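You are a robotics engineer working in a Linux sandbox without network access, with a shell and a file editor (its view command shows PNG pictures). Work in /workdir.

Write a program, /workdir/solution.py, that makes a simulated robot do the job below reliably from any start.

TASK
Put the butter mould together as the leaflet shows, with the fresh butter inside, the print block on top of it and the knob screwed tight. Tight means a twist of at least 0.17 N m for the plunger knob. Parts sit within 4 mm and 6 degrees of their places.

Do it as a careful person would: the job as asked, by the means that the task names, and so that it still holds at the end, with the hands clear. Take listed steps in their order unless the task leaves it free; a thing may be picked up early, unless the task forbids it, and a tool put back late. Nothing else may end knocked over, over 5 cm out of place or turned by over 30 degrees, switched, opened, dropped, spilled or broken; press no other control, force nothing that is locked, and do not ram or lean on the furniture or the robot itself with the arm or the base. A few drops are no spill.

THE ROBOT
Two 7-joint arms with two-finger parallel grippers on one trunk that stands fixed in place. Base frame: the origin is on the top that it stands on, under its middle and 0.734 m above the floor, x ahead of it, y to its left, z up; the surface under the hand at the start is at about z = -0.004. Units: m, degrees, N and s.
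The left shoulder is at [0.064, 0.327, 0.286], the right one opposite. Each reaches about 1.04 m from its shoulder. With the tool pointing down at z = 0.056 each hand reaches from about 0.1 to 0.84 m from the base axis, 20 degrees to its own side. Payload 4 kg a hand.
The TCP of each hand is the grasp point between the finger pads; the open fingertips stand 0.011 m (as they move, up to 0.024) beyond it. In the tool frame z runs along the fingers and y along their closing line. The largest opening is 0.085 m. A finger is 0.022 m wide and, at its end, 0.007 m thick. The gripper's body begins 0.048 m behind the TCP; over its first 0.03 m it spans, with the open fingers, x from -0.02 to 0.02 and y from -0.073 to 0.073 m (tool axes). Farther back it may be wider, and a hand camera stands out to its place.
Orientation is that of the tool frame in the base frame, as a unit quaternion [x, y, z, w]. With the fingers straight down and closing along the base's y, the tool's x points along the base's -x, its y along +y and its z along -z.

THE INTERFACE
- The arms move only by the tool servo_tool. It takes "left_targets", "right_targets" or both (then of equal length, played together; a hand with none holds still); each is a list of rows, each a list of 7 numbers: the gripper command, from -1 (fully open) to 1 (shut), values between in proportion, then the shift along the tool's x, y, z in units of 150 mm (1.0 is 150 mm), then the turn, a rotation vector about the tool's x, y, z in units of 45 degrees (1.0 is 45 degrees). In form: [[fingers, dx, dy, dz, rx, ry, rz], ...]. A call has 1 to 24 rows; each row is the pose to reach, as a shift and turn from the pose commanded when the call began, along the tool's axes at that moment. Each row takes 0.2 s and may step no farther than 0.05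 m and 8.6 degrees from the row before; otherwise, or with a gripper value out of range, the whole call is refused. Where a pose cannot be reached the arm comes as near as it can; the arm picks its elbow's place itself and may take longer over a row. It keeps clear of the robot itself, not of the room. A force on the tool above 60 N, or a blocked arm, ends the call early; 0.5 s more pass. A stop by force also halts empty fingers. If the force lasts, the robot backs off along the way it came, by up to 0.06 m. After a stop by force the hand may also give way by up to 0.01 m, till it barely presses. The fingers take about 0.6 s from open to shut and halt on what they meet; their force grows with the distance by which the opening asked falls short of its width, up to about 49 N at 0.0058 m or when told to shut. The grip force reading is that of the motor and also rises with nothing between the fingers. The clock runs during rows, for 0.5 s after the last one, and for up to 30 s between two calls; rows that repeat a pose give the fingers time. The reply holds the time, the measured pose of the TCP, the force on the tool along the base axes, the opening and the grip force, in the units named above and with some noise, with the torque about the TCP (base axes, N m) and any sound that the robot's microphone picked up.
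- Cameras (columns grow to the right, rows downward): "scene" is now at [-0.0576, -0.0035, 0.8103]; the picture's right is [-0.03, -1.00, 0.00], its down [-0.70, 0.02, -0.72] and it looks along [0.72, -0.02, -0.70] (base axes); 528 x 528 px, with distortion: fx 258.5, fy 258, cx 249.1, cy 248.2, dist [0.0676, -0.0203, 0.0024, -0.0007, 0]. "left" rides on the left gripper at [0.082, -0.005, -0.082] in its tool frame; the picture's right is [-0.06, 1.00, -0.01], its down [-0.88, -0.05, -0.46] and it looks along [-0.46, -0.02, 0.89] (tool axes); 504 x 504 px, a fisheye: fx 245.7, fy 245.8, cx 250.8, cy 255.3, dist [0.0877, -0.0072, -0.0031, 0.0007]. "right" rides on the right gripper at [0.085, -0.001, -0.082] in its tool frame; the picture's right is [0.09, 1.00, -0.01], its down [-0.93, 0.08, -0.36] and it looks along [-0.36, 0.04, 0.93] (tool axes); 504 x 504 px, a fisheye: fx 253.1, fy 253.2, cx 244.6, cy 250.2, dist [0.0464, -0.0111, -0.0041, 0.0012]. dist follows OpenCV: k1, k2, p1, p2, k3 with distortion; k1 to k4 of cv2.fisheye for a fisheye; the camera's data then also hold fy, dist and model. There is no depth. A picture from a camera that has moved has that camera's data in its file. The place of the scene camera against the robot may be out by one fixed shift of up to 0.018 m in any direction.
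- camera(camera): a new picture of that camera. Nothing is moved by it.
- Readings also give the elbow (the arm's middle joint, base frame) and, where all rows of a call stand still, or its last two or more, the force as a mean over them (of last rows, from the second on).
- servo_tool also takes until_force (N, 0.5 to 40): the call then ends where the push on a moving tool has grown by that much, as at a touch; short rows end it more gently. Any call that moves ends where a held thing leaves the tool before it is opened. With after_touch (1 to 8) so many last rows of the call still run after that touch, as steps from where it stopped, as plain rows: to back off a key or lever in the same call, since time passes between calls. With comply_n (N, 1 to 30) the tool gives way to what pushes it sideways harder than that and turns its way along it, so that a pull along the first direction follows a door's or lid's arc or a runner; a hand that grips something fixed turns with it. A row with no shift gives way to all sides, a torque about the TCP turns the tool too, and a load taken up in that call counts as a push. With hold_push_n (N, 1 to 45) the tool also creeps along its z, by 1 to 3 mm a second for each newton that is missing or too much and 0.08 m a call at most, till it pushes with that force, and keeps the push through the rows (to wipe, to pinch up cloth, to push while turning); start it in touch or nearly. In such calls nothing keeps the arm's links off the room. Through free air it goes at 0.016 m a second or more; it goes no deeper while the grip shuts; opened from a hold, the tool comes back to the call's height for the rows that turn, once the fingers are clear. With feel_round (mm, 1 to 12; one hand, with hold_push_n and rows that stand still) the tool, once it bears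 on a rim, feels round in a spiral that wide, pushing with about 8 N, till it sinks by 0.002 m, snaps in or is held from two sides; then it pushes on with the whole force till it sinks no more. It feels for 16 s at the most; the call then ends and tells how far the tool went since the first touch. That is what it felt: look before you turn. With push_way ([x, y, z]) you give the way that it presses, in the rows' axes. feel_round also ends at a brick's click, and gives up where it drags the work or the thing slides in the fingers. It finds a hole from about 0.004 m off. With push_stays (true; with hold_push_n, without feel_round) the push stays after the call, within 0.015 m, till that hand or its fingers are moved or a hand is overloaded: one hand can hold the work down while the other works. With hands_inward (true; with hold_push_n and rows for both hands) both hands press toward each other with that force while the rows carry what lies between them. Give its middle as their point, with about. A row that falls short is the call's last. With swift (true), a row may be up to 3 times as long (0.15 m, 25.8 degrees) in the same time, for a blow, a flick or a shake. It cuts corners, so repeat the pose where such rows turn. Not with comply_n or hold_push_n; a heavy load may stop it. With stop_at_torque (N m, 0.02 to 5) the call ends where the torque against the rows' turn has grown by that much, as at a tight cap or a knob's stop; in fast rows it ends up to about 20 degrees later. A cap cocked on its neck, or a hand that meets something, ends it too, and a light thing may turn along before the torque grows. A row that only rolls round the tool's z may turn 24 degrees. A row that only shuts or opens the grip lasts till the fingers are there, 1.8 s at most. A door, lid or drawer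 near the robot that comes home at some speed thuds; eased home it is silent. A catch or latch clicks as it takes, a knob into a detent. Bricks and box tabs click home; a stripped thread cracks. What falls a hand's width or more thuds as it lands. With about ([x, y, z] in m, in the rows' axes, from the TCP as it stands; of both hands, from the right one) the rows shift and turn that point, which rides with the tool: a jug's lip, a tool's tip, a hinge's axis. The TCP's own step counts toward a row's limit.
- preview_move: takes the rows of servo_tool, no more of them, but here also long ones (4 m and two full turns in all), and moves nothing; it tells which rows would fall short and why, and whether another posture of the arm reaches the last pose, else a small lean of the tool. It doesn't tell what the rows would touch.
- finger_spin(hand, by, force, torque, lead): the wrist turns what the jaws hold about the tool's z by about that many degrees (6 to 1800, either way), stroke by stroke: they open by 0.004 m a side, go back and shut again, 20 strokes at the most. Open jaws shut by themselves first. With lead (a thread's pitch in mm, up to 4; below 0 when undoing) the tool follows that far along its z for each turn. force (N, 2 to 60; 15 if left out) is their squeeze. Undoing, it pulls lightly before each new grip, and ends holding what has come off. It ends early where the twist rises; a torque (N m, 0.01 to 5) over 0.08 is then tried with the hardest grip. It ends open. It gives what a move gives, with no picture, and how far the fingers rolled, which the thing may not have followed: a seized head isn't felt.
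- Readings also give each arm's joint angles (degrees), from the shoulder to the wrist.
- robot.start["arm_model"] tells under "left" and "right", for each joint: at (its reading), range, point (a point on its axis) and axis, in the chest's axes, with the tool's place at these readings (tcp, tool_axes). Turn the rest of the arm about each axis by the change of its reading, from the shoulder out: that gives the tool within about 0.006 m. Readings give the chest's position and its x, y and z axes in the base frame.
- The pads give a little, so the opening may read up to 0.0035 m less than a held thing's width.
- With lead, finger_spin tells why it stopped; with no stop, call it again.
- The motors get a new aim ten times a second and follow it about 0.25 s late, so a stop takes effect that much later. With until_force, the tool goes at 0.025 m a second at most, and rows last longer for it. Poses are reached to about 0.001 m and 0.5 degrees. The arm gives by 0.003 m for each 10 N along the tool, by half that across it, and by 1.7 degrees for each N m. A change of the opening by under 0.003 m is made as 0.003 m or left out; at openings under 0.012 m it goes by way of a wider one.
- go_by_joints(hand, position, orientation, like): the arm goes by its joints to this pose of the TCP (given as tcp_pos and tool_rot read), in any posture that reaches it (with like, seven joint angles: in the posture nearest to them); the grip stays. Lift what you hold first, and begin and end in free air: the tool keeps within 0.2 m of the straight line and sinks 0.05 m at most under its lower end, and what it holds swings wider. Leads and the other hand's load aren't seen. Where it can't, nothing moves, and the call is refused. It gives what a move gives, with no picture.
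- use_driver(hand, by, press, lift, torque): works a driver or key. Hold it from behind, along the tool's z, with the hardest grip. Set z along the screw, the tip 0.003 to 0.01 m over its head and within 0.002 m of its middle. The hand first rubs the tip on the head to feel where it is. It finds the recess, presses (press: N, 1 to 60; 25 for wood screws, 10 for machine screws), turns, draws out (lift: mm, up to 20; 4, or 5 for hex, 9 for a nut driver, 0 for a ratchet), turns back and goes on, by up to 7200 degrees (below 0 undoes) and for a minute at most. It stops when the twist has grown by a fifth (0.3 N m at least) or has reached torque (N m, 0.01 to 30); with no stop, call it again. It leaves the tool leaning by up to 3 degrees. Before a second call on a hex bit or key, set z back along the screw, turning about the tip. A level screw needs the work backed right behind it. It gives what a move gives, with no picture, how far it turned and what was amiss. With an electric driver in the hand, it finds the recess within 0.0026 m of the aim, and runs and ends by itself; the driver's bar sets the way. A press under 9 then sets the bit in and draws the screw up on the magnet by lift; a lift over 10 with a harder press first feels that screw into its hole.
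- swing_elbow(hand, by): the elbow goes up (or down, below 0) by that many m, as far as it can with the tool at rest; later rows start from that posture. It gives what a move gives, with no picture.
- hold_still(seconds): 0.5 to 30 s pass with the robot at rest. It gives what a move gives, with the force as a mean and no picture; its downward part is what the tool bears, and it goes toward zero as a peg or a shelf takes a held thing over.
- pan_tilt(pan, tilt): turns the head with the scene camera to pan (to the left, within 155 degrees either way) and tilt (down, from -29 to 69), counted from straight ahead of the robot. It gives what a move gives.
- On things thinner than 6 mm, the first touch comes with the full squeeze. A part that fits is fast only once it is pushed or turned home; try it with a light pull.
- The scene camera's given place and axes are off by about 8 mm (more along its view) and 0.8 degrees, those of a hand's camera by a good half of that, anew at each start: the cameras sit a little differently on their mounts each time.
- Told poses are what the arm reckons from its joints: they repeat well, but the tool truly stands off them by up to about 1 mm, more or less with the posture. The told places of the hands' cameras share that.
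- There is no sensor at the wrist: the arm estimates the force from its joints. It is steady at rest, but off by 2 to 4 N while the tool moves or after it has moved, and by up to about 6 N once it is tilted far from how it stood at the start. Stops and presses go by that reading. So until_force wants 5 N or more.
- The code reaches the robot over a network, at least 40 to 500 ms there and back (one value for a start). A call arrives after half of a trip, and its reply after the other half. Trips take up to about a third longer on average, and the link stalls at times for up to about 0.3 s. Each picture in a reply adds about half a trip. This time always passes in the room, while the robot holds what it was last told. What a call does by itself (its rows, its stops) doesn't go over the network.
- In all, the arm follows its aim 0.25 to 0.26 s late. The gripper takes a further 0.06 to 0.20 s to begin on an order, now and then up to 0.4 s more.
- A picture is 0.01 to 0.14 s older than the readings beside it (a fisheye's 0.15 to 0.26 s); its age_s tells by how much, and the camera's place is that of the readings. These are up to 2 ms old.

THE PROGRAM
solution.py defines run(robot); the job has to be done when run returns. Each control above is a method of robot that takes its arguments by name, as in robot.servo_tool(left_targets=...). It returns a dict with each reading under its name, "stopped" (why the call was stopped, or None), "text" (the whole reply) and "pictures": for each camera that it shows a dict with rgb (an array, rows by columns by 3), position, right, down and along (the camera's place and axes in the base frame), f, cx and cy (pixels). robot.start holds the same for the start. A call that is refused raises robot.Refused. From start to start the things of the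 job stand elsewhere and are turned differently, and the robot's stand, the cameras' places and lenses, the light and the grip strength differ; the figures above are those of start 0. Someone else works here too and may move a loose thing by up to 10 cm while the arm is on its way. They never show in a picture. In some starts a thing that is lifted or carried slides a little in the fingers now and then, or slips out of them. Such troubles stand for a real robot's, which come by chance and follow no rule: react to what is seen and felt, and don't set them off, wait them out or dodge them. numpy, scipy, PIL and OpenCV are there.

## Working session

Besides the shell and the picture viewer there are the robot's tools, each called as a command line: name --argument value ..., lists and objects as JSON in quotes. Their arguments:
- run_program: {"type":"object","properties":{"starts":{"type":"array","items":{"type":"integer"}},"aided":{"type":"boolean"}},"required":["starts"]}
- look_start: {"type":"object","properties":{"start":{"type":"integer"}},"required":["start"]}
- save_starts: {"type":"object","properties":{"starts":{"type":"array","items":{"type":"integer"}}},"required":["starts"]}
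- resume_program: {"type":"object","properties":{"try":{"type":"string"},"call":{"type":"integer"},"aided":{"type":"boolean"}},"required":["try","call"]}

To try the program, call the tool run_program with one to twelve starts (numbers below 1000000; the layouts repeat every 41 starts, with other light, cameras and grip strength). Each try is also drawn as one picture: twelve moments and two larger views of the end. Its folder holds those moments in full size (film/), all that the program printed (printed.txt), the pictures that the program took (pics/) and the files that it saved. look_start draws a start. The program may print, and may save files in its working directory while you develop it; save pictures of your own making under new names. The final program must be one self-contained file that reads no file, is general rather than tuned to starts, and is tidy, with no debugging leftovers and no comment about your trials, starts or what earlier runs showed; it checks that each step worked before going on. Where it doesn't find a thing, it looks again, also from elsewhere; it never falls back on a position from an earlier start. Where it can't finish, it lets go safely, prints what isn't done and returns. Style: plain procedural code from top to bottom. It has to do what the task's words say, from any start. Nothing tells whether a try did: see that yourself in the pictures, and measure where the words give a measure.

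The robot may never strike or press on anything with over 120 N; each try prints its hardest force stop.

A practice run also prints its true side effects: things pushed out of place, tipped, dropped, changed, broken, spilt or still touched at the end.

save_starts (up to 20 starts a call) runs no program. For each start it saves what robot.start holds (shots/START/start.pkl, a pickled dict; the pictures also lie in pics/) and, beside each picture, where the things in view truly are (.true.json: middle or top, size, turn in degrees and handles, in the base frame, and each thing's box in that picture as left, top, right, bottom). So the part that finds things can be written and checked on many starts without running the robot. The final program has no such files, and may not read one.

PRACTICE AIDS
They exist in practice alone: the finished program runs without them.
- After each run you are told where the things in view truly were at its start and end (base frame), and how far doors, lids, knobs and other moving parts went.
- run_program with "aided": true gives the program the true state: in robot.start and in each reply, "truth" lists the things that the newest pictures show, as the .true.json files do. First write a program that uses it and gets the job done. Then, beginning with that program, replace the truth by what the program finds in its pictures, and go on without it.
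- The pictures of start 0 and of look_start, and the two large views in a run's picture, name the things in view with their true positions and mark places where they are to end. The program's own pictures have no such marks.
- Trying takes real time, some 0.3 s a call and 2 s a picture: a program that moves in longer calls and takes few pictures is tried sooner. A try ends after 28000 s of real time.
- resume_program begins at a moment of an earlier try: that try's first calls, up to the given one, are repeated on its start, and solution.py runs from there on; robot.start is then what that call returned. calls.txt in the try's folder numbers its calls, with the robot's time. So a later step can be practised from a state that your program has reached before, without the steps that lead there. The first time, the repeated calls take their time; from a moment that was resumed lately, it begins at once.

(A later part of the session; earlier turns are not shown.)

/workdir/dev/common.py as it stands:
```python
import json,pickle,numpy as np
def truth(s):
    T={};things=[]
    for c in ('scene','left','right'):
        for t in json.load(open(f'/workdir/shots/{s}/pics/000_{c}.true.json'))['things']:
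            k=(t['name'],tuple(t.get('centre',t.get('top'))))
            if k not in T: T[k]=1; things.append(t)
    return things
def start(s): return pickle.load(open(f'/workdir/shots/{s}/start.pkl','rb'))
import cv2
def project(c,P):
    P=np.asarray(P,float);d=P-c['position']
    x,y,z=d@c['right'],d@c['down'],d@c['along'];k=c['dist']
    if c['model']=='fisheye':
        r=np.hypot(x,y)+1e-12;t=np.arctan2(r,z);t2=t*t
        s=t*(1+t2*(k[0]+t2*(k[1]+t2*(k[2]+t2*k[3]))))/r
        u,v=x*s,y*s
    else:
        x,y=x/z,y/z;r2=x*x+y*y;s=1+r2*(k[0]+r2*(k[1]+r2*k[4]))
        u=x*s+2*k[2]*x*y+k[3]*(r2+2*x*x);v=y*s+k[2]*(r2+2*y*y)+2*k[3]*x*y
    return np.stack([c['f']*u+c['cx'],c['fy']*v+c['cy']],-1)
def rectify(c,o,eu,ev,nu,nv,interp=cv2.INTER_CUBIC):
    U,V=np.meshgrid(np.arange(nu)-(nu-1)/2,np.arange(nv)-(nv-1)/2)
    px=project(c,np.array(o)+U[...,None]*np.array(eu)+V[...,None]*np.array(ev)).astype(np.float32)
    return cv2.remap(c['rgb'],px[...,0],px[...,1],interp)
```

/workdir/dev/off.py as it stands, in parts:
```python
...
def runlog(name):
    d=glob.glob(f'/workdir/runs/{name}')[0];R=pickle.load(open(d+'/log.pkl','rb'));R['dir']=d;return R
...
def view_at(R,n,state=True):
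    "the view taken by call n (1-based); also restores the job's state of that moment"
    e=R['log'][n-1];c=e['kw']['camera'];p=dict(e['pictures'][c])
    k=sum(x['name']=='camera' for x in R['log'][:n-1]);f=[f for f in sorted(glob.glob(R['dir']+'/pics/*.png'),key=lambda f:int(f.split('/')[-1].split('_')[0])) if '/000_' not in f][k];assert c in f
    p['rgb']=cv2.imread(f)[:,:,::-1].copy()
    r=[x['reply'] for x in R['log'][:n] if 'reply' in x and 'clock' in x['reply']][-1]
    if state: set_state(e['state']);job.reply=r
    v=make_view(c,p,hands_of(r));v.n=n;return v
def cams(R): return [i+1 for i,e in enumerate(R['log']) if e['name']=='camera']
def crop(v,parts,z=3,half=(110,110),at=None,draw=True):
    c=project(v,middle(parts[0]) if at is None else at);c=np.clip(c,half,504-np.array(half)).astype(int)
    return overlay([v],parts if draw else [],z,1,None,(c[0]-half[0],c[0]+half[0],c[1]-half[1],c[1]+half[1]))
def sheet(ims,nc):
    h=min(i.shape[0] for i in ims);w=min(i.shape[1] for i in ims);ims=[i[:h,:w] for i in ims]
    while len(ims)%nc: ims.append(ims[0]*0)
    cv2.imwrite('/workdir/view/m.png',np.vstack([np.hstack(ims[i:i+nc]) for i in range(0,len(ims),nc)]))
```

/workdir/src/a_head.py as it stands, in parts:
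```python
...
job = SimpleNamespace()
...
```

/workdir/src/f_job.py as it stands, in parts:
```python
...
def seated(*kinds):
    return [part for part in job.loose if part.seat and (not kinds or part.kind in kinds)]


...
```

```bash
cd /workdir && awk '/pick knob/{f=1} f' runs/011_start4/log.txt | grep -v camera | cut -c1-260 | tail -62
```

```text
343 t641.2 servo l {'until_force': 8} p[816.3, 42.0, 39.1] F[1.1, 1.7, 1.1] w57.3 g0.1
344 t642.5 servo l  p[816.1, 42.1, 38.7] F[1.1, 1.7, 1.1] w37.2 g0.0
345 t643.9 servo l  p[815.9, 42.2, 39.8] F[0.9, 0.7, 1.2] w32.1 g80.9
    grip knob 33.1 32.1 80.9
346 t645.3 servo l  p[815.8, 42.2, 60.3] F[-0.7, 1.5, 1.4] w32.1 g80.9
347 t647.4 servo l  p[816.2, 42.2, 189.8] F[1.0, 0.6, 1.4] w32.1 g80.6
348 t652.1 go_by l  p[472.8, 57.3, 190.0] F[-0.1, 1.0, 1.1] w32.1 g80.4 q[31, 19, -2, 113, 1, 25, 0]
349 t654.2 go_by r  p[593.0, -145.0, 254.2] F[0.7, -0.6, 2.0] w85.2 g0.0 q[4, 47, -1, 53, -28, 94, -62]
    track base *0.90 d[-0.1, -0.1, -0.0] r[0.0, -0.0, 0.0] | 0.90 
    guides ['d[0.0, -0.4, 0.1] r[-0.2, -0.0, -0.2]', 'd[-0.5, -0.2, 0.0] r[-0.1, 0.0, 0.2]', 'd[-0.0, -0.5, 0.3] r[-0.4, -0.1, -0.1]']
    track knob *0.74 d[0.0, 0.6, -0.4] r[-0.2, 0.1, -0.0] | 0.76  | 0.78 
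353 t657.9 servo l  p[472.9, 57.3, 167.2] F[0.0, 0.1, 1.9] w32.1 g80.7
    track base *0.92 d[0.0, 0.3, 0.0] r[0.0, -0.0, -0.0] | 0.92 
    guides ['d[0.1, -0.4, 0.1] r[-0.2, -0.0, -0.2]', 'd[-0.5, -0.1, 0.0] r[-0.1, 0.0, 0.2]', 'd[-0.0, -0.5, 0.3] r[-0.4, -0.1, -0.1]']
    track knob *0.66 d[-0.0, -0.0, -1.7] r[-1.6, 0.4, 0.0] | 0.65  | 0.70 
357 t661.2 servo l  p[474.9, 55.9, 164.7] F[0.4, 0.4, 1.0] w32.1 g80.8
358 t662.7 servo l {'until_force': 8} p[473.8, 56.5, 157.6] F[1.1, -0.6, 0.7] w32.1 g80.8
    lowered knob stop 7.8 short 7.8 d[0.2, 0.2, 7.8] r[-0.1, -0.3, -0.0]
359 t663.9 servo l  p[473.8, 56.6, 157.6] F[1.1, -0.7, 0.8] w41.7 g0.2
360 t665.7 servo l  p[473.8, 56.6, 197.8] F[-0.4, 1.3, 0.7] w41.7 g0.1
361 t667.0 servo l  p[473.7, 56.7, 197.5] F[-0.5, 1.4, 0.5] w85.2 g0.0
    track base *0.93 d[0.1, -0.2, -0.0] r[0.0, -0.0, 0.0] | 0.93 
    guides ['d[0.1, -0.3, 0.1] r[-0.2, 0.0, -0.2]', 'd[-0.6, -0.2, 0.0] r[-0.1, 0.0, 0.2]', 'd[-0.0, -0.2, 0.2] r[-0.4, -0.1, -0.1]']
    track knob *0.75 d[0.2, 0.5, -0.7] r[0.6, -0.4, 0.0] | 0.74 
    sits ('knob', 0, 0, 98, 0) [-0.5, 0.4, 7.6] d[0.4, 0.9, 7.6] r[0.6, -0.4, 0.0]
365 t674.5 go_by l  p[477.7, 53.3, 190.1] F[0.1, -0.5, 0.9] w85.2 g0.0 q[34, 32, 0, 86, 0, 63, -83]
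366 t676.2 servo l  p[477.6, 53.9, 149.8] F[-0.6, 0.8, 0.0] w47.1 g0.0
367 t685.5 finge l {'by': 170, 'lead': 1.218633313540817, 'torque': 0.35} p[477.3, 54.3, 149.8] F[-0.9, 0.8, 0.1] w47.7 g0.2 q[12, 40, -37, 88, 26, 61, 65] ['fingers rolled: 170.0', 'strokes: 2']
368 t691.1 servo l  p[478.4, 54.4, 149.6] F[-0.9, 0.7, -1.0] w47.7 g0.1
369 t700.4 finge l {'by': 170, 'lead': 1.218633313540817, 'torque': 0.35} p[476.6, 52.5, 149.7] F[-1.7, 1.4, 0.8] w48.0 g0.1 q[14, 39, -33, 88, 24, 60, 67] ['fingers rolled: 170.0', 'strokes: 2']
370 t706.0 servo l  p[476.7, 53.6, 148.2] F[-0.2, 0.8, 0.5] w48.0 g0.0
371 t715.3 finge l {'by': 170, 'lead': 1.218633313540817, 'torque': 0.35} p[476.6, 53.1, 147.6] F[0.7, 1.3, 0.0] w47.1 g0.1 q[14, 39, -33, 88, 24, 60, 67] ['fingers rolled: 170.0', 'strokes: 2']
372 t720.9 servo l  p[477.3, 54.0, 148.6] F[-1.5, 0.6, 1.9] w47.1 g0.1
373 t730.2 finge l {'by': 170, 'lead': 1.218633313540817, 'torque': 0.35} p[477.8, 54.2, 148.5] F[1.5, 1.8, 0.1] w48.0 g0.0 q[14, 39, -32, 88, 23, 60, 68] ['fingers rolled: 170.0', 'strokes: 2']
374 t735.8 servo l  p[477.6, 53.0, 148.4] F[0.2, 0.1, -0.5] w48.0 g0.1
375 t744.8 finge l {'by': 170, 'lead': 1.218633313540817, 'torque': 0.35} p[477.9, 54.4, 147.8] F[-0.4, 1.5, 0.0] w48.0 g0.0 q[14, 39, -32, 88, 23, 59, 68] ['fingers rolled: 170.0', 'strokes: 2']
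376 t750.4 servo l  p[477.6, 53.8, 147.3] F[-0.3, 0.7, -0.3] w48.0 g0.1
377 t759.7 finge l {'by': 170, 'lead': 1.218633313540817, 'torque': 0.35} p[477.8, 54.2, 147.4] F[1.4, 0.6, -0.8] w47.7 g0.0 q[14, 39, -32, 88, 23, 59, 68] ['fingers rolled: 170.0', 'strokes: 2']
378 t765.2 servo l  p[477.2, 53.3, 146.2] F[-1.0, 1.7, 0.0] w47.7 g0.1
379 t774.5 finge l {'by': 170, 'lead': 1.218633313540817, 'torque': 0.35} p[477.9, 53.4, 146.2] F[-0.1, 0.7, -0.1] w47.7 g0.1 q[14, 39, -32, 88, 23, 59, 68] ['fingers rolled: 170.0', 'strokes: 2']
380 t780.1 servo l  p[478.1, 54.0, 146.2] F[0.0, 1.0, 0.0] w48.0 g0.1
381 t789.4 finge l {'by': 170, 'lead': 1.218633313540817, 'torque': 0.35} p[478.1, 53.5, 145.7] F[0.5, 1.6, 0.4] w48.0 g0.1 q[14, 39, -32, 88, 23, 59, 68] ['fingers rolled: 170.0', 'strokes: 2']
382 t795.0 servo l  p[477.4, 53.5, 145.9] F[-2.4, 0.7, 0.0] w48.0 g0.0
383 t804.3 finge l {'by': 170, 'lead': 1.218633313540817, 'torque': 0.35} p[478.5, 53.8, 145.0] F[0.5, -0.4, 0.2] w47.7 g0.0 q[14, 39, -32, 88, 23, 60, 68] ['fingers rolled: 170.0', 'strokes: 2']
384 t809.9 servo l  p[477.4, 53.1, 145.1] F[-0.8, 0.3, -1.2] w47.7 g0.0
385 t819.2 finge l {'by': 170, 'lead': 1.218633313540817, 'torque': 0.35} p[477.5, 53.4, 144.8] F[-1.2, 0.1, 0.5] w48.0 g0.0 q[14, 39, -32, 89, 23, 59, 68] ['fingers rolled: 170.0', 'strokes: 2']
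386 t824.8 servo l  p[477.4, 53.3, 144.4] F[-1.5, 0.6, 0.5] w48.0 g0.1
387 t834.1 finge l {'by': 170, 'lead': 1.218633313540817, 'torque': 0.35} p[478.4, 54.3, 143.8] F[0.6, 1.6, 0.3] w48.0 g0.0 q[14, 39, -32, 89, 23, 59, 68] ['fingers rolled: 170.0', 'strokes: 2']
388 t839.6 servo l  p[477.6, 53.0, 144.0] F[0.1, 0.8, 0.0] w48.0 g0.0
389 t849.0 finge l {'by': 170, 'lead': 1.218633313540817, 'torque': 0.35} p[478.4, 54.1, 143.4] F[-1.5, 2.1, 0.2] w47.1 g0.0 q[14, 39, -32, 88, 23, 59, 68] ['fingers rolled: 170.0', 'strokes: 2']
390 t854.5 servo l  p[477.6, 53.3, 143.3] F[-0.9, 1.0, 0.4] w47.1 g0.1
391 t871.9 finge l {'by': 170, 'lead': 1.218633313540817, 'torque': 0.35} p[477.7, 53.9, 143.2] F[-0.4, 1.1, -0.1] w48.0 g0.1 q[25, 36, -14, 89, 9, 56, 11] ['fingers rolled: 140.0', 'strokes: 3', 'stopped: the twist at the wrist rose to the torque asked for']
392 t873.1 servo l  p[477.7, 53.9, 143.2] F[-0.5, 1.1, -0.2] w56.7 g0.0
393 t874.6 servo l  p[478.1, 53.8, 184.1] F[0.3, 1.7, -0.7] w56.7 g0.1
394 t876.0 servo l  p[478.1, 53.9, 183.6] F[0.5, 1.7, -0.5] w84.9 g0.1
    track base 0.22  | *0.84 d[1.2, 1.0, -0.0] r[0.0, 0.0, -11.5]
    guides ['d[-0.6, -0.4, 0.0] r[-0.2, 0.0, -0.2]', 'd[0.1, -0.6, 0.0] r[-0.1, 0.0, -0.1]', 'd[1.4, 0.0, 0.2] r[-0.4, -0.1, -0.0]']
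    track knob *0.77 d[-1.0, 0.7, -0.6] r[-0.0, -0.1, -0.0] | 0.77 
398 t879.2 servo l  p[477.8, 54.1, 190.3] F[-1.1, 1.3, 1.1] w84.9 g0.0
399 t883.3 go_by r  p[420.1, -440.1, 380.0] F[0.6, 1.2, 0.6] w85.2 g0.0 q[-16, 8, 1, 84, 0, 88, 0]
400 t885.9 go_by l  p[477.9, 53.8, 380.6] F[-0.2, 0.8, -0.9] w84.9 g0.0 q[33, 27, -1, 58, 0, 96, 19]
401 t889.2 go_by l  p[419.7, 480.4, 380.1] F[0.7, 1.7, 0.5] w84.9 g0.0 q[-21, 10, 3, 82, -1, 88, 1]
```

```bash
cd /workdir && cat > dev/tr.py <<'EOF'
"tr.py RUN [before after]: log around each TROUBLE"
import sys,glob
b,a=(int(sys.argv[2]),int(sys.argv[3])) if len(sys.argv)>2 else (8,6)
for d in sorted(glob.glob('/workdir/runs/'+sys.argv[1])):
    L=[l for l in open(d+'/log.txt').read().split('\n') if ' camera [' not in l and 'guides' not in l and 'identify 0 []' not in l and not ('identify' in l and l.endswith('[]'))]
    print('=====',d);last=-1;n=0
    for i,l in enumerate(L):
        if 'TROUBLE' in l and (len(sys.argv)<5 or sys.argv[4] in l):
            n+=1
            if len(sys.argv)>5 and n>int(sys.argv[5]): break
            if i-b>last+1: print('  ...')
            for j in range(max(last+1,i-b),min(len(L),i+a+1)): print(L[j][:230]);last=j
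EOF
python3 dev/tr.py 011_start0 4 10; python3 dev/tr.py 011_start2 8 10;  python3 dev/tr.py 011_start29 22 3 yoke 1
```

```text
===== /workdir/runs/011_start0
  ...
302 t564.1 go_by l  p[638.7, 211.2, 189.6] F[0.1, -1.5, -1.0] w85.1 g0.0 q[12, 44, 0, 63, 0, 73, -2]
    track knob *0.98 d[-0.3, 0.2, -0.0] r[-0.0, 0.0, -0.1] | 0.98 
305 t567.5 servo l  p[638.5, 211.2, 90.0] F[-1.1, -0.3, 1.5] w85.1 g0.0
    track knob *0.00 d[-0.0, 0.0, 0.0] r[-0.0, 0.0, -0.0] | 0.00 
    TROUBLE the knob is not where it was
308 t571.3 servo l  p[638.0, 211.4, 190.0] F[0.1, -0.7, 0.2] w85.1 g0.1
309 t575.2 go_by r  p[419.8, -440.5, 380.1] F[0.2, -0.4, -0.2] w85.1 g0.0 q[-16, 8, 2, 84, 0, 88, 0]
310 t582.6 go_by l  p[616.5, 244.6, 218.1] F[0.8, 0.0, -0.1] w85.1 g0.0 q[10, 38, 3, 68, -2, 73, -131]
313 t589.8 go_by l  p[671.9, 233.2, 217.7] F[0.6, -1.2, 0.8] w85.1 g0.1 q[9, 47, -1, 51, 1, 82, -43]
316 t596.9 go_by l  p[660.7, 177.8, 218.1] F[0.7, 0.0, 1.1] w85.1 g0.0 q[14, 47, -1, 51, 0, 82, 42]
319 t604.2 go_by l  p[604.7, 189.7, 217.6] F[-0.6, 0.0, 0.0] w85.1 g0.0 q[14, 38, -1, 68, 0, 73, 132]
    track knob *0.00 d[-0.0, 0.1, 0.0] r[0.0, -0.0, -0.0] | 0.00 
    identify 0 [('knob', (0.97), [631.1, 299.7, 25.4])]
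    sits ('knob', 0, 0, 98, 0) [199.7, 288.3, -97.1] d[183.3, -299.0, -97.1] r[-0.3, 0.5, 0.0]
322 t610.5 go_by r  p[546.0, -187.0, 254.2] F[-0.4, -0.8, -0.4] w85.1 g0.1 q[0, 40, 1, 68, -28, 90, -55]
===== /workdir/runs/011_start2
  ...
    sits ('butter', 0, 0, 30, 0) [-0.1, 0.2, -0.7] d[-0.2, -0.1, -0.7] r[0.0, -0.2, 0.4]
271 t454.0 servo r  p[489.7, 9.2, 190.3] F[1.3, -1.3, -1.0] w84.9 g0.0
272 t460.3 go_by r  p[604.5, -191.1, 254.1] F[2.0, -1.3, -2.2] w84.9 g0.1 q[0, 49, 2, 50, -28, 98, -59]
    pick print block left cost 0.57 [675.4, 105.3, 19.1] d[-0.0, 0.0, 35.8] r[0.0, 180.0, 0.0] 0.07573
273 t462.4 go_by l  p[675.7, 104.7, 189.3] F[-1.6, -1.4, -0.6] w84.9 g0.2 q[20, 55, 1, 41, -1, 84, -72]
    track print block *1.00 d[0.0, 0.2, 0.0] r[-0.0, -0.0, -0.1] | 1.00 
276 t465.2 servo l  p[675.2, 105.0, 81.1] F[1.1, 0.4, -2.7] w84.9 g0.0
    track print block 0.09  | *0.21 d[-10.4, 0.1, -0.0] r[0.0, 0.0, 1.6]
    TROUBLE the print block is not where it was
279 t468.2 servo l  p[675.1, 105.0, 189.5] F[0.6, -1.5, -2.2] w84.9 g0.1
280 t472.0 go_by r  p[420.1, -440.5, 380.4] F[1.4, 1.4, -1.0] w84.9 g0.1 q[-15, 8, 3, 84, 0, 88, 1]
281 t475.8 go_by l  p[658.6, 141.3, 215.3] F[-0.2, -0.5, -1.1] w84.9 g0.1 q[19, 49, 3, 48, -2, 83, -131]
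284 t482.3 go_by l  p[700.9, 125.9, 215.0] F[-0.6, -0.3, -1.4] w84.9 g0.0 q[17, 59, -2, 27, 2, 94, -43]
287 t488.6 go_by l  p[681.5, 72.8, 215.5] F[0.2, -1.5, -1.1] w84.9 g0.1 q[22, 58, -2, 28, 2, 93, 42]
290 t495.1 go_by l  p[639.7, 88.2, 215.5] F[0.1, 2.0, -2.9] w84.9 g0.0 q[22, 49, -2, 48, 2, 83, 132]
    track print block 0.13  | *0.21 d[-9.2, 1.8, -4.4] r[-3.3, -1.2, -0.9]
    identify 0 [('print block', (0.86), [626.0, 36.6, 19.8]), ('print block', (0.44), [639.0, 54.1, 19.7]), ('print block', (0.5), [618.6, 26.6, 19.7])]
    sits ('print block', 0, 0, 70, 0) [136.1, 29.1, -68.3] d[45.0, -131.7, -68.3] r[0.0, -0.0, -29.8]
293 t507.8 go_by l  p[490.2, 237.2, 254.1] F[0.4, 1.3, -2.1] w84.9 g0.1 q[-8, 23, 2, 97, -34, 70, -65]
  ...
346 t576.5 servo l {'until_force': 8} p[491.4, 5.8, 154.0] F[0.5, -1.2, 0.1] w32.1 g43.6
    lowered knob stop 7.8 short 9.8 d[-0.6, 1.0, 9.8] r[0.3, 0.3, -0.0]
347 t577.5 servo l  p[490.3, 6.8, 151.7] F[0.7, 0.0, -0.2] w40.8 g0.1
348 t578.9 servo l  p[491.0, 7.2, 192.4] F[1.0, 0.5, -2.2] w40.8 g0.2
349 t580.3 servo l  p[490.9, 7.2, 192.4] F[1.1, 0.4, -2.3] w84.9 g0.1
    track base *0.87 d[0.1, 0.1, -0.0] r[-0.0, -0.0, -0.0] | 0.87 
    track knob 0.34  | *0.60 d[-2.5, 2.6, -0.9] r[-1.0, -1.0, -0.0]
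    sits ('knob', 0, 0, 98, 0) [2.4, -3.3, 7.4] d[-2.4, 2.7, 7.4] r[-1.0, -1.0, -0.0]
    TROUBLE the knob doesn't seem to sit in its place
353 t585.6 go_by r  p[419.7, -439.9, 380.0] F[2.1, -0.3, -0.1] w84.9 g0.0 q[-16, 8, 2, 84, 0, 88, 0]
354 t592.2 go_by l  p[487.3, 43.3, 215.2] F[0.0, 0.2, -2.6] w84.9 g0.0 q[34, 32, 1, 80, -1, 68, -131]
357 t598.7 go_by l  p[532.8, 9.2, 215.1] F[2.1, 1.4, -1.0] w84.9 g0.1 q[34, 40, -1, 66, 1, 75, -43]
360 t605.0 go_by l  p[498.9, -35.9, 214.9] F[1.0, 1.3, 0.6] w84.9 g0.1 q[39, 40, -2, 66, 1, 74, 41]
363 t611.5 go_by l  p[454.1, -2.6, 215.5] F[2.4, -1.4, -1.5] w84.9 g0.1 q[38, 32, -3, 80, 2, 68, 130]
    track knob *0.84 d[0.6, -2.0, 2.7] r[-10.4, -9.6, -0.4] | 0.87 
    sits ('knob', 0, 0, 98, 0) [4.7, -4.9, 9.5] d[-1.9, 0.8, 10.1] r[-11.5, -10.5, -1.1]
366 t623.5 go_by l  p[605.0, 205.6, 254.8] F[-0.5, -1.0, -2.9] w84.9 g0.1 q[-2, 48, 0, 50, -27, 98, -58]
    pick knob right cost 0.84 [495.3, 1.9, 128.7] d[-0.0, -0.0, 42.0] r[-46.6, 173.9, 0.0] 0.05718
367 t626.4 go_by r  p[499.0, -2.7, 190.3] F[1.8, -3.2, -1.2] w84.9 g0.1 q[28, 39, 0, 74, -16, 70, 1]
===== /workdir/runs/011_start29
  ...
    grip yoke 13.9 14.4 80.8
223 t409.5 servo l  p[729.0, 227.1, 71.6] F[-1.9, 0.2, -1.2] w14.4 g80.5
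224 t411.6 servo l  p[729.1, 227.6, 190.0] F[-2.7, 0.0, 1.4] w14.4 g80.4
225 t416.8 go_by l  p[462.2, 111.9, 190.0] F[-0.4, 0.1, 0.3] w14.4 g80.8 q[26, 20, -1, 107, -3, 42, 14]
    track base *0.96 d[0.2, -0.3, 0.0] r[-0.0, 0.0, -0.0] | 0.96 
    track yoke *0.58 d[0.6, 0.3, -0.0] r[-0.0, -0.5, -0.2] | 0.54  | 0.60 
    track yoke *0.58 d[0.6, 0.3, -0.0] r[-0.0, -0.5, -0.2] | 0.54  | 0.60 
229 t420.6 servo l  p[463.2, 112.6, 142.4] F[-1.7, -0.8, 0.3] w14.4 g80.9
    track base *0.91 d[-0.1, 0.0, 0.0] r[-0.0, 0.0, -0.0] | 0.91 
    track yoke *0.70 d[0.3, 0.2, 0.2] r[0.0, -1.3, -0.0] | 0.68  | 0.70 
233 t424.1 servo l  p[462.5, 113.2, 137.0] F[-0.8, -1.7, -1.3] w14.4 g80.5
234 t427.3 servo l {'until_force': 8} p[462.6, 112.8, 119.7] F[-1.4, -1.0, 0.6] w14.4 g80.3 ["stopped in row 11 (left hand): the force on the tool changed by as much as was asked; the commanded pose now lies on the row's line, as 
    lowered yoke stop 5 short 8.1 d[-0.3, 0.4, 8.1] r[0.3, 0.2, -0.2]
235 t428.7 servo l  p[462.2, 113.2, 142.5] F[-1.5, -0.5, 1.2] w14.4 g80.9
    track base *0.93 d[0.0, -0.1, 0.0] r[-0.0, 0.0, -0.1] | 0.94 
    track yoke *0.71 d[0.3, 0.1, 0.5] r[0.0, -0.6, -0.0] | 0.70  | 0.71 
239 t432.2 servo l  p[462.5, 113.4, 137.2] F[-0.5, -0.6, 1.5] w14.4 g80.9
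240 t435.2 servo l {'until_force': 8} p[463.0, 112.9, 119.4] F[-1.9, -1.5, 5.1] w14.4 g80.8
    lowered yoke stop 5.5 short 8.4 d[-0.6, -0.4, 8.4] r[-0.4, 0.1, 0.1]
241 t436.8 servo l  p[462.2, 113.4, 141.8] F[-0.1, -1.3, 0.1] w14.4 g80.9
    track base *0.89 d[-0.1, -0.2, 0.0] r[-0.0, 0.0, 0.0] | 0.88 
    track yoke *0.72 d[-0.1, 0.2, 0.8] r[-0.0, -0.3, -0.1] | 0.70  | 0.72 
    TROUBLE the yoke has slid so that the fingers are in the way
245 t443.7 go_by r  p[419.6, -440.2, 380.0] F[2.2, 2.0, 0.0] w84.8 g0.0 q[-15, 8, 3, 84, 0, 88, 1]
246 t445.1 servo l  p[462.2, 113.7, 190.5] F[-0.1, -0.5, -0.2] w14.4 g80.8
247 t447.1 go_by l  p[472.2, 204.7, 191.0] F[0.1, -0.9, 0.1] w14.4 g80.5 q[11, 16, -1, 113, -10, 38, 34]
```

```bash
cd /workdir && grep -v "camera \[" runs/011_start10/log.txt | grep -E "identify|survey|base|board" | head -12 | cut -c1-900; python3 dev/tr.py 011_start12 14 10 slipped
```

```text
    board [483.3, -13.1, 7.0] 42 leaflet [350.3, 160.4, 1.4] 47.13
    base [439.3, 22.6, 5.2] 42.55 0.9598 0.9461
    board [478.1, -19.0, 5.2] 42.55 leaflet [350.6, 158.0, -1.1] 47.04
    identify 0 [('side', (0.68), [225.6, -122.0, 36.6]), ('side', (0.6), [225.6, -122.0, 36.5]), ('side', (0.37), [437.6, -0.6, 43.0]), ('end', (0.79), [341.5, -150.4, 31.1]), ('end', (0.65), [619.9, 105.3, 31.3]), ('print block', (0.71), [605.8, -33.9, 19.2]), ('print block', (0.45), [342.4, -304.5, 21.1]), ('butter', (0.71), [342.8, -304.0, 25.0])]
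    identify 0 [('yoke', (0.87), [736.3, 193.7, 18.6]), ('yoke', (0.77), [488.0, -154.5, 17.8]), ('yoke', (0.59), [474.8, -161.7, 14.6]), ('knob', (0.92), [665.5, 53.0, 22.7])]
    identify 0.01135 [('side', (0.37), [602.2, 223.4, 25.7]), ('side', (0.47), [602.2, 223.3, 25.0])]
    identify 0.01135 []
    survey scale 0.9455 [('base', [439.3, 22.6, 19.4], (42.6), (0.95)), ('side', [225.7, -122.3, 36.4], (42.5), (0.67)), ('end', [341.7, -150.7, 30.7], (132.4), (0.79)), ('end', [620.1, 105.2, 30.7], (132.5), (0.66)), ('yoke', [736.3, 193.5, 19.4], (-175.9), (0.87)), ('yoke', [488.0, -154.4, 19.4], (-151.4), (0.74)), ('butter', [342.9, -304.6, 24.1], (-141.7), (0.71)), ('print block', [606.2, -34.1, 18.4], (80.8), (0.71)), ('knob', [665.7, 53.1, 22.6], (65.6), (0.91))]
    track base *0.91 d[-0.1, 0.3, -0.0] r[-0.0, 0.0, 0.0] | 0.91 
    track base *0.89 d[-0.2, -0.2, -0.0] r[-0.0, 0.0, -0.0] | 0.89 
    track base *0.89 d[0.3, 0.2, -0.0] r[-0.0, 0.0, 0.1] | 0.89 
    identify 0 []
===== /workdir/runs/011_start12
  ...
122 t253.3 go_by l  p[597.1, 107.7, 254.2] F[1.3, -1.7, 0.2] w85.2 g0.1 q[7, 48, 0, 51, -29, 94, -66]
    pick end right cost 0.31 [553.9, -228.1, 34.3] d[-0.0, 0.0, 55.7] r[0.0, 180.0, 0.0] 0.03273
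123 t259.9 go_by r  p[553.7, -228.4, 190.1] F[-0.1, 0.8, -0.9] w85.2 g0.1 q[10, 32, -2, 85, 1, 63, -7]
    track end *0.97 d[0.5, 0.5, 0.0] r[0.0, 0.0, -0.1] | 0.97 
126 t262.3 servo r  p[553.9, -228.3, 103.3] F[0.9, -1.8, -1.1] w85.2 g0.0
    track end *1.00 d[0.1, -0.4, 0.0] r[0.0, 0.0, 0.1] | 1.00 
129 t264.8 servo r  p[553.0, -228.2, 93.4] F[0.4, -0.6, 0.7] w32.8 g0.0
130 t267.0 servo r {'until_force': 8} p[552.9, -228.1, 63.6] F[1.0, 0.7, 1.1] w32.8 g0.1
131 t268.0 servo r  p[552.9, -228.1, 63.6] F[1.2, 0.8, 1.2] w12.7 g0.0
132 t269.0 servo r  p[552.9, -228.1, 63.6] F[1.1, 0.8, 1.2] w8.8 g51.4
    grip end 8.7 8.8 51.4
133 t270.2 servo r  p[553.6, -228.3, 83.8] F[-0.4, 0.3, -1.5] w8.8 g51.6
134 t271.9 servo r  p[553.0, -228.5, 190.5] F[-1.0, -0.5, -2.4] w8.8 g51.5
135 t273.3 go_by r  p[529.6, -168.4, 190.9] F[-1.1, 3.2, -0.3] w0.0 g41.6 q[18, 31, -1, 86, 0, 62, -13] ['heard: thud', 'stopped (right hand): the held thing left the tool; the commanded pose is now the measured one']
    TROUBLE the end slipped out of the fingers
136 t274.3 servo r  p[531.7, -174.5, 190.4] F[0.0, -0.9, -1.5] w10.0 g0.1
137 t275.7 servo r  p[531.7, -174.5, 190.4] F[0.0, -0.8, -1.5] w85.2 g0.1
138 t279.8 go_by l  p[419.4, 480.0, 379.9] F[3.2, 0.3, -2.0] w85.2 g0.0 q[-22, 10, 2, 82, 0, 88, 0]
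139 t286.4 go_by r  p[512.7, -204.0, 218.9] F[0.5, -0.3, -1.3] w85.2 g0.1 q[17, 26, 3, 90, -1, 64, -130]
142 t292.9 go_by r  p[565.9, -185.8, 219.0] F[-0.4, -1.2, -1.0] w85.2 g0.1 q[16, 34, 0, 77, 0, 70, -42]
145 t299.1 go_by r  p[547.5, -132.2, 218.7] F[1.1, -0.8, -0.2] w85.2 g0.1 q[21, 33, -1, 77, 1, 70, 41]
148 t305.6 go_by r  p[494.1, -150.6, 218.6] F[1.6, -1.1, -1.0] w85.2 g0.2 q[22, 26, 0, 90, 0, 64, 131]
    track end *0.17 d[1.0, -0.9, 0.5] r[-1.3, -0.9, -1.9] | 0.23 
    identify 0 [('end', (0.38), [330.9, 22.1, 32.5])]
    identify 0.01164 [('end', (0.45), [321.0, 27.5, 23.2])]
```

```bash
cd /workdir && grep -v "camera \[" runs/011_start29/log.txt | grep -E "pick yoke|lowered yoke|TROUBLE|track yoke|guides|grip yoke" | tail -62 | cut -c1-150; grep -h "lowered yoke" runs/011_start{0,2,4,5,9,10}/log.txt
```

```text
    guides ['d[0.1, -1.1, -0.3] r[-0.9, 0.0, -0.0]', 'd[0.3, 0.4, -0.0] r[-0.1, 0.2, -0.2]']
    guides ['d[0.0, -1.2, -0.3] r[-0.9, -0.0, 0.0]', 'd[0.5, 0.4, -0.0] r[-0.0, 0.2, -0.1]']
    guides ['d[-0.0, -0.8, -0.3] r[-0.9, 0.0, 0.0]', 'd[0.3, 0.3, -0.0] r[-0.0, 0.2, -0.1]']
    guides ['d[-0.0, -0.8, -0.3] r[-0.9, 0.0, 0.0]', 'd[0.2, 0.2, -0.0] r[-0.1, 0.2, -0.1]']
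    guides ['d[0.1, -0.8, -0.3] r[-0.9, 0.0, 0.0]', 'd[0.4, 0.3, 0.0] r[-0.1, 0.2, -0.1]']
    pick yoke right cost 0.43 [304.5, -189.6, 19.9] d[-0.0, 0.0, 44.0] r[0.0, 180.0, 0.0] 0.03792
    track yoke *0.96 d[0.6, -0.4, 0.0] r[0.0, 0.0, -0.1] | 0.96 
    track yoke *0.94 d[-0.1, 0.3, -0.0] r[0.0, 0.0, -0.1] | 0.93 
    grip yoke 13.9 14 80.9
    guides ['d[0.2, -1.0, -0.3] r[-0.8, 0.0, -0.0]', 'd[-0.1, 0.4, 0.0] r[-0.0, 0.2, -0.1]']
    track yoke *0.75 d[0.0, -0.1, -0.5] r[0.0, -0.2, 0.0] | 0.74  | 0.74 
    guides ['d[0.2, -1.1, -0.3] r[-0.8, 0.0, 0.0]', 'd[0.1, 0.5, 0.0] r[-0.0, 0.2, -0.0]']
    track yoke *0.83 d[0.4, 0.1, -0.6] r[0.0, -0.2, -0.0] | 0.84  | 0.83 
    lowered yoke stop 3.5 short 3.3 d[0.4, 0.5, 3.3] r[0.0, 0.0, -0.1]
    guides ['d[0.1, -1.1, -0.2] r[-0.8, -0.0, -0.0]', 'd[0.2, 0.4, 0.0] r[-0.0, 0.1, -0.1]']
    track yoke *0.82 d[0.2, 0.5, 0.0] r[-0.3, 0.0, 0.5] | 0.71 
    pick yoke left cost 2.10 [727.7, 234.4, 20.7] d[3.5, 0.0, 45.7] r[-0.0, -168.0, -0.0] 0.03792
    track yoke *0.80 d[-0.3, 1.6, 0.3] r[0.0, 0.1, -0.5] | 0.80 
    track yoke *0.65 d[0.4, -0.7, -0.1] r[0.0, 0.1, -0.3] | 0.67 
    grip yoke 13.9 14.4 80.8
    guides ['d[0.2, -0.7, -0.2] r[-0.8, -0.0, 0.1]', 'd[0.3, 0.2, 0.0] r[-0.0, 0.1, -0.1]']
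    track yoke *0.58 d[0.6, 0.3, -0.0] r[-0.0, -0.5, -0.2] | 0.54  | 0.60 
    track yoke *0.58 d[0.6, 0.3, -0.0] r[-0.0, -0.5, -0.2] | 0.54  | 0.60 
    guides ['d[0.2, -0.8, -0.2] r[-0.8, 0.0, -0.0]', 'd[0.4, 0.2, 0.0] r[-0.0, 0.1, -0.2]']
    track yoke *0.70 d[0.3, 0.2, 0.2] r[0.0, -1.3, -0.0] | 0.68  | 0.70 
    lowered yoke stop 5 short 8.1 d[-0.3, 0.4, 8.1] r[0.3, 0.2, -0.2]
    guides ['d[0.1, -0.8, -0.2] r[-0.8, -0.0, 0.1]', 'd[0.1, 0.2, 0.0] r[-0.0, 0.1, -0.3]']
    track yoke *0.71 d[0.3, 0.1, 0.5] r[0.0, -0.6, -0.0] | 0.70  | 0.71 
    lowered yoke stop 5.5 short 8.4 d[-0.6, -0.4, 8.4] r[-0.4, 0.1, 0.1]
    guides ['d[0.2, -0.9, -0.2] r[-0.8, -0.0, 0.0]', 'd[0.0, 0.2, 0.0] r[-0.0, 0.1, -0.3]']
    track yoke *0.72 d[-0.1, 0.2, 0.8] r[-0.0, -0.3, -0.1] | 0.70  | 0.72 
    TROUBLE the yoke has slid so that the fingers are in the way
    track yoke *0.83 d[-0.8, -0.1, -4.6] r[-0.9, 0.6, 0.4] | 0.83 
    pick yoke left cost 1.22 [475.3, 200.1, 19.7] d[10.5, 0.0, 44.0] r[0.0, 180.0, 0.0] 0.03792
    track yoke *0.95 d[0.4, 0.3, -0.0] r[-0.0, -0.0, 0.2] | 0.94 
    track yoke *0.95 d[-0.9, 0.2, 0.0] r[0.0, -0.0, -0.1] | 0.95 
    grip yoke 13.9 14 80.5
    guides ['d[0.1, -0.8, -0.2] r[-0.8, -0.0, 0.0]', 'd[0.3, 0.1, 0.0] r[-0.0, 0.1, -0.2]']
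    track yoke *0.70 d[0.3, 0.2, -0.0] r[-0.0, 0.1, -0.1] | 0.67  | 0.68 
    guides ['d[-0.0, -0.8, -0.2] r[-0.8, -0.0, 0.1]', 'd[0.0, 0.1, 0.0] r[-0.0, 0.1, -0.1]']
    track yoke *0.62 d[1.3, 0.1, 1.0] r[-0.0, -2.1, -0.0] | 0.63  | 0.65 
    TROUBLE the yoke has slid so that the fingers are in the way
    track yoke *0.84 d[-0.7, -0.4, -3.4] r[-0.7, 0.4, 0.1] | 0.84 
    pick yoke left cost 1.22 [475.7, 200.6, 19.7] d[10.5, 0.0, 44.0] r[0.0, 180.0, 0.0] 0.03792
    track yoke *0.91 d[0.7, 0.2, -0.0] r[-0.0, -0.0, -0.1] | 0.91 
    track yoke *0.90 d[0.2, 0.5, -0.0] r[-0.0, -0.0, 0.2] | 0.89 
    grip yoke 13.9 14 80.9
    guides ['d[0.2, -0.8, -0.2] r[-0.8, 0.0, 0.0]', 'd[0.2, 0.2, 0.0] r[-0.0, 0.1, -0.1]']
    track yoke *0.74 d[0.1, 0.0, 0.2] r[-0.0, -0.5, -0.1] | 0.73  | 0.74 
    guides ['d[0.0, -0.8, -0.2] r[-0.8, 0.0, 0.0]', 'd[0.2, 0.1, 0.0] r[-0.0, 0.1, -0.1]']
    track yoke *0.70 d[1.0, 0.1, 1.0] r[-0.0, -1.8, 0.0] | 0.70  | 0.72 
    TROUBLE the yoke has slid so that the fingers are in the way
    track yoke *0.81 d[-1.3, -1.0, -3.3] r[-1.2, 0.6, -0.2] | 0.81 
    pick yoke left cost 1.22 [475.4, 200.6, 19.7] d[10.5, 0.0, 44.0] r[0.0, 180.0, 0.0] 0.03792
    track yoke *0.94 d[-0.7, 0.3, 0.0] r[-0.0, -0.0, 0.1] | 0.94 
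    track yoke *0.94 d[0.2, 0.0, 0.0] r[-0.0, -0.0, 0.1] | 0.94 
    grip yoke 13.9 14 81
    guides ['d[0.2, -0.8, -0.2] r[-0.8, 0.0, -0.0]', 'd[0.3, 0.1, 0.0] r[-0.1, 0.1, -0.1]']
    track yoke 0.74  | 0.74  | *0.81 d[1.9, 0.1, -0.6] r[-0.0, -0.4, -0.0]
    guides ['d[0.0, -0.8, -0.2] r[-0.8, 0.0, 0.1]', 'd[0.2, 0.0, 0.0] r[-0.1, 0.1, -0.1]']
    track yoke *0.72 d[0.4, 0.0, 1.3] r[-0.0, -1.9, 0.1] | 0.74  | 0.71 
    TROUBLE the yoke has slid so that the fingers are in the way
    lowered yoke stop 4 short 3.4 d[0.2, -0.3, 3.4] r[-0.1, -0.1, -0.2]
    lowered yoke stop 2 short 2 d[-0.2, 0.2, 2.0] r[0.0, -0.3, 0.2]
    lowered yoke stop 4 short 3.8 d[0.2, 0.2, 3.8] r[0.0, -0.0, -0.2]
    lowered yoke stop 3.5 short 3.4 d[-0.1, -0.2, 3.4] r[-0.1, -0.0, -0.1]
    lowered yoke stop 4 short 8.6 d[0.3, -0.8, 8.6] r[0.0, -0.4, -0.0]
    lowered yoke stop 4 short 8.3 d[-0.1, -0.2, 8.3] r[0.1, -0.1, 0.2]
    lowered yoke stop 4 short 7.9 d[0.5, 0.1, 7.9] r[-0.0, -0.4, -0.1]
    lowered yoke stop 4 short 4.3 d[-0.5, 0.1, 4.3] r[-0.1, 0.4, 0.0]
    lowered yoke stop 3 short 3.1 d[-0.2, -0.1, 3.1] r[-0.1, 0.2, -0.1]
    lowered yoke stop 3 short 7.7 d[-0.1, -0.3, 7.7] r[0.1, 0.0, -0.1]
    lowered yoke stop 3.5 short 3.6 d[-0.1, 0.4, 3.6] r[0.1, 0.0, -0.1]
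    lowered yoke stop 3 short 3.3 d[-0.2, -0.1, 3.3] r[0.2, -0.1, 0.1]
    lowered yoke stop 2.5 short 7.5 d[-0.1, -0.7, 7.5] r[-0.4, -0.0, 0.0]
    lowered yoke stop 2.5 short 2.3 d[-0.4, 0.9, 2.3] r[0.3, -0.1, 0.0]
    lowered yoke stop 3.5 short 2.9 d[0.5, 0.2, 2.9] r[-0.2, -0.2, -0.1]
    lowered yoke stop 2.5 short 2.7 d[-0.1, -0.1, 2.7] r[-0.2, -0.0, -0.2]
    lowered yoke stop 2 short 1.2 d[0.4, 0.0, 1.2] r[0.0, -0.3, -0.0]
```

```bash
cd /workdir && cat > dev/t.py <<'EOF'
from off import *
R=runlog('011_start29')
print([c for c in cams(R) if 225<c<245])
ims=[]
for n in (231,232):
    v=view_at(R,n);p=job.held.part
    ims.append(crop(v,[p]+seated('side'),z=4.5 if n==231 else 3,half=(80,80) if n==231 else (120,120),draw=False))
for n in (231,232):
    v=view_at(R,n);p=job.held.part
    ims.append(crop(v,[p]+seated('side'),z=4.5 if n==231 else 3,half=(80,80) if n==231 else (120,120)))
sheet(ims,2)
print([ (t['name'],t['centre'],t['yaw']) for t in R['log'][231]['reply']['truth']])
EOF
cd dev && python3 t.py
```

```text
[227, 228, 231, 232, 237, 238, 243, 244]
[('mould base', [0.418, 0.052, 0.02], 51.0), ('long mould side', [0.444, 0.032, 0.056], 51.0), ('short mould end', [0.384, 0.01, 0.062], 52.0), ('yoke', [0.371, -0.006, 0.082], -129.0), ('long mould side', [0.393, 0.072, 0.056], -129.0), ('short mould end', [0.453, 0.094, 0.062], -129.0), ('yoke', [0.465, 0.109, 0.111], -129.0), ('block of fresh butter', [0.42, -0.219, 0.025], 146.0), ('print block', [0.68, 0.043, 0.025], -145.0), ('plunger knob', [0.511, 0.308, 0.023], -137.0), ('black work board', [0.465, 0.015, 0.005], 51.0), ('butter mould leaflet', [0.234, 0.233, 0.126], 48.0)]
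```

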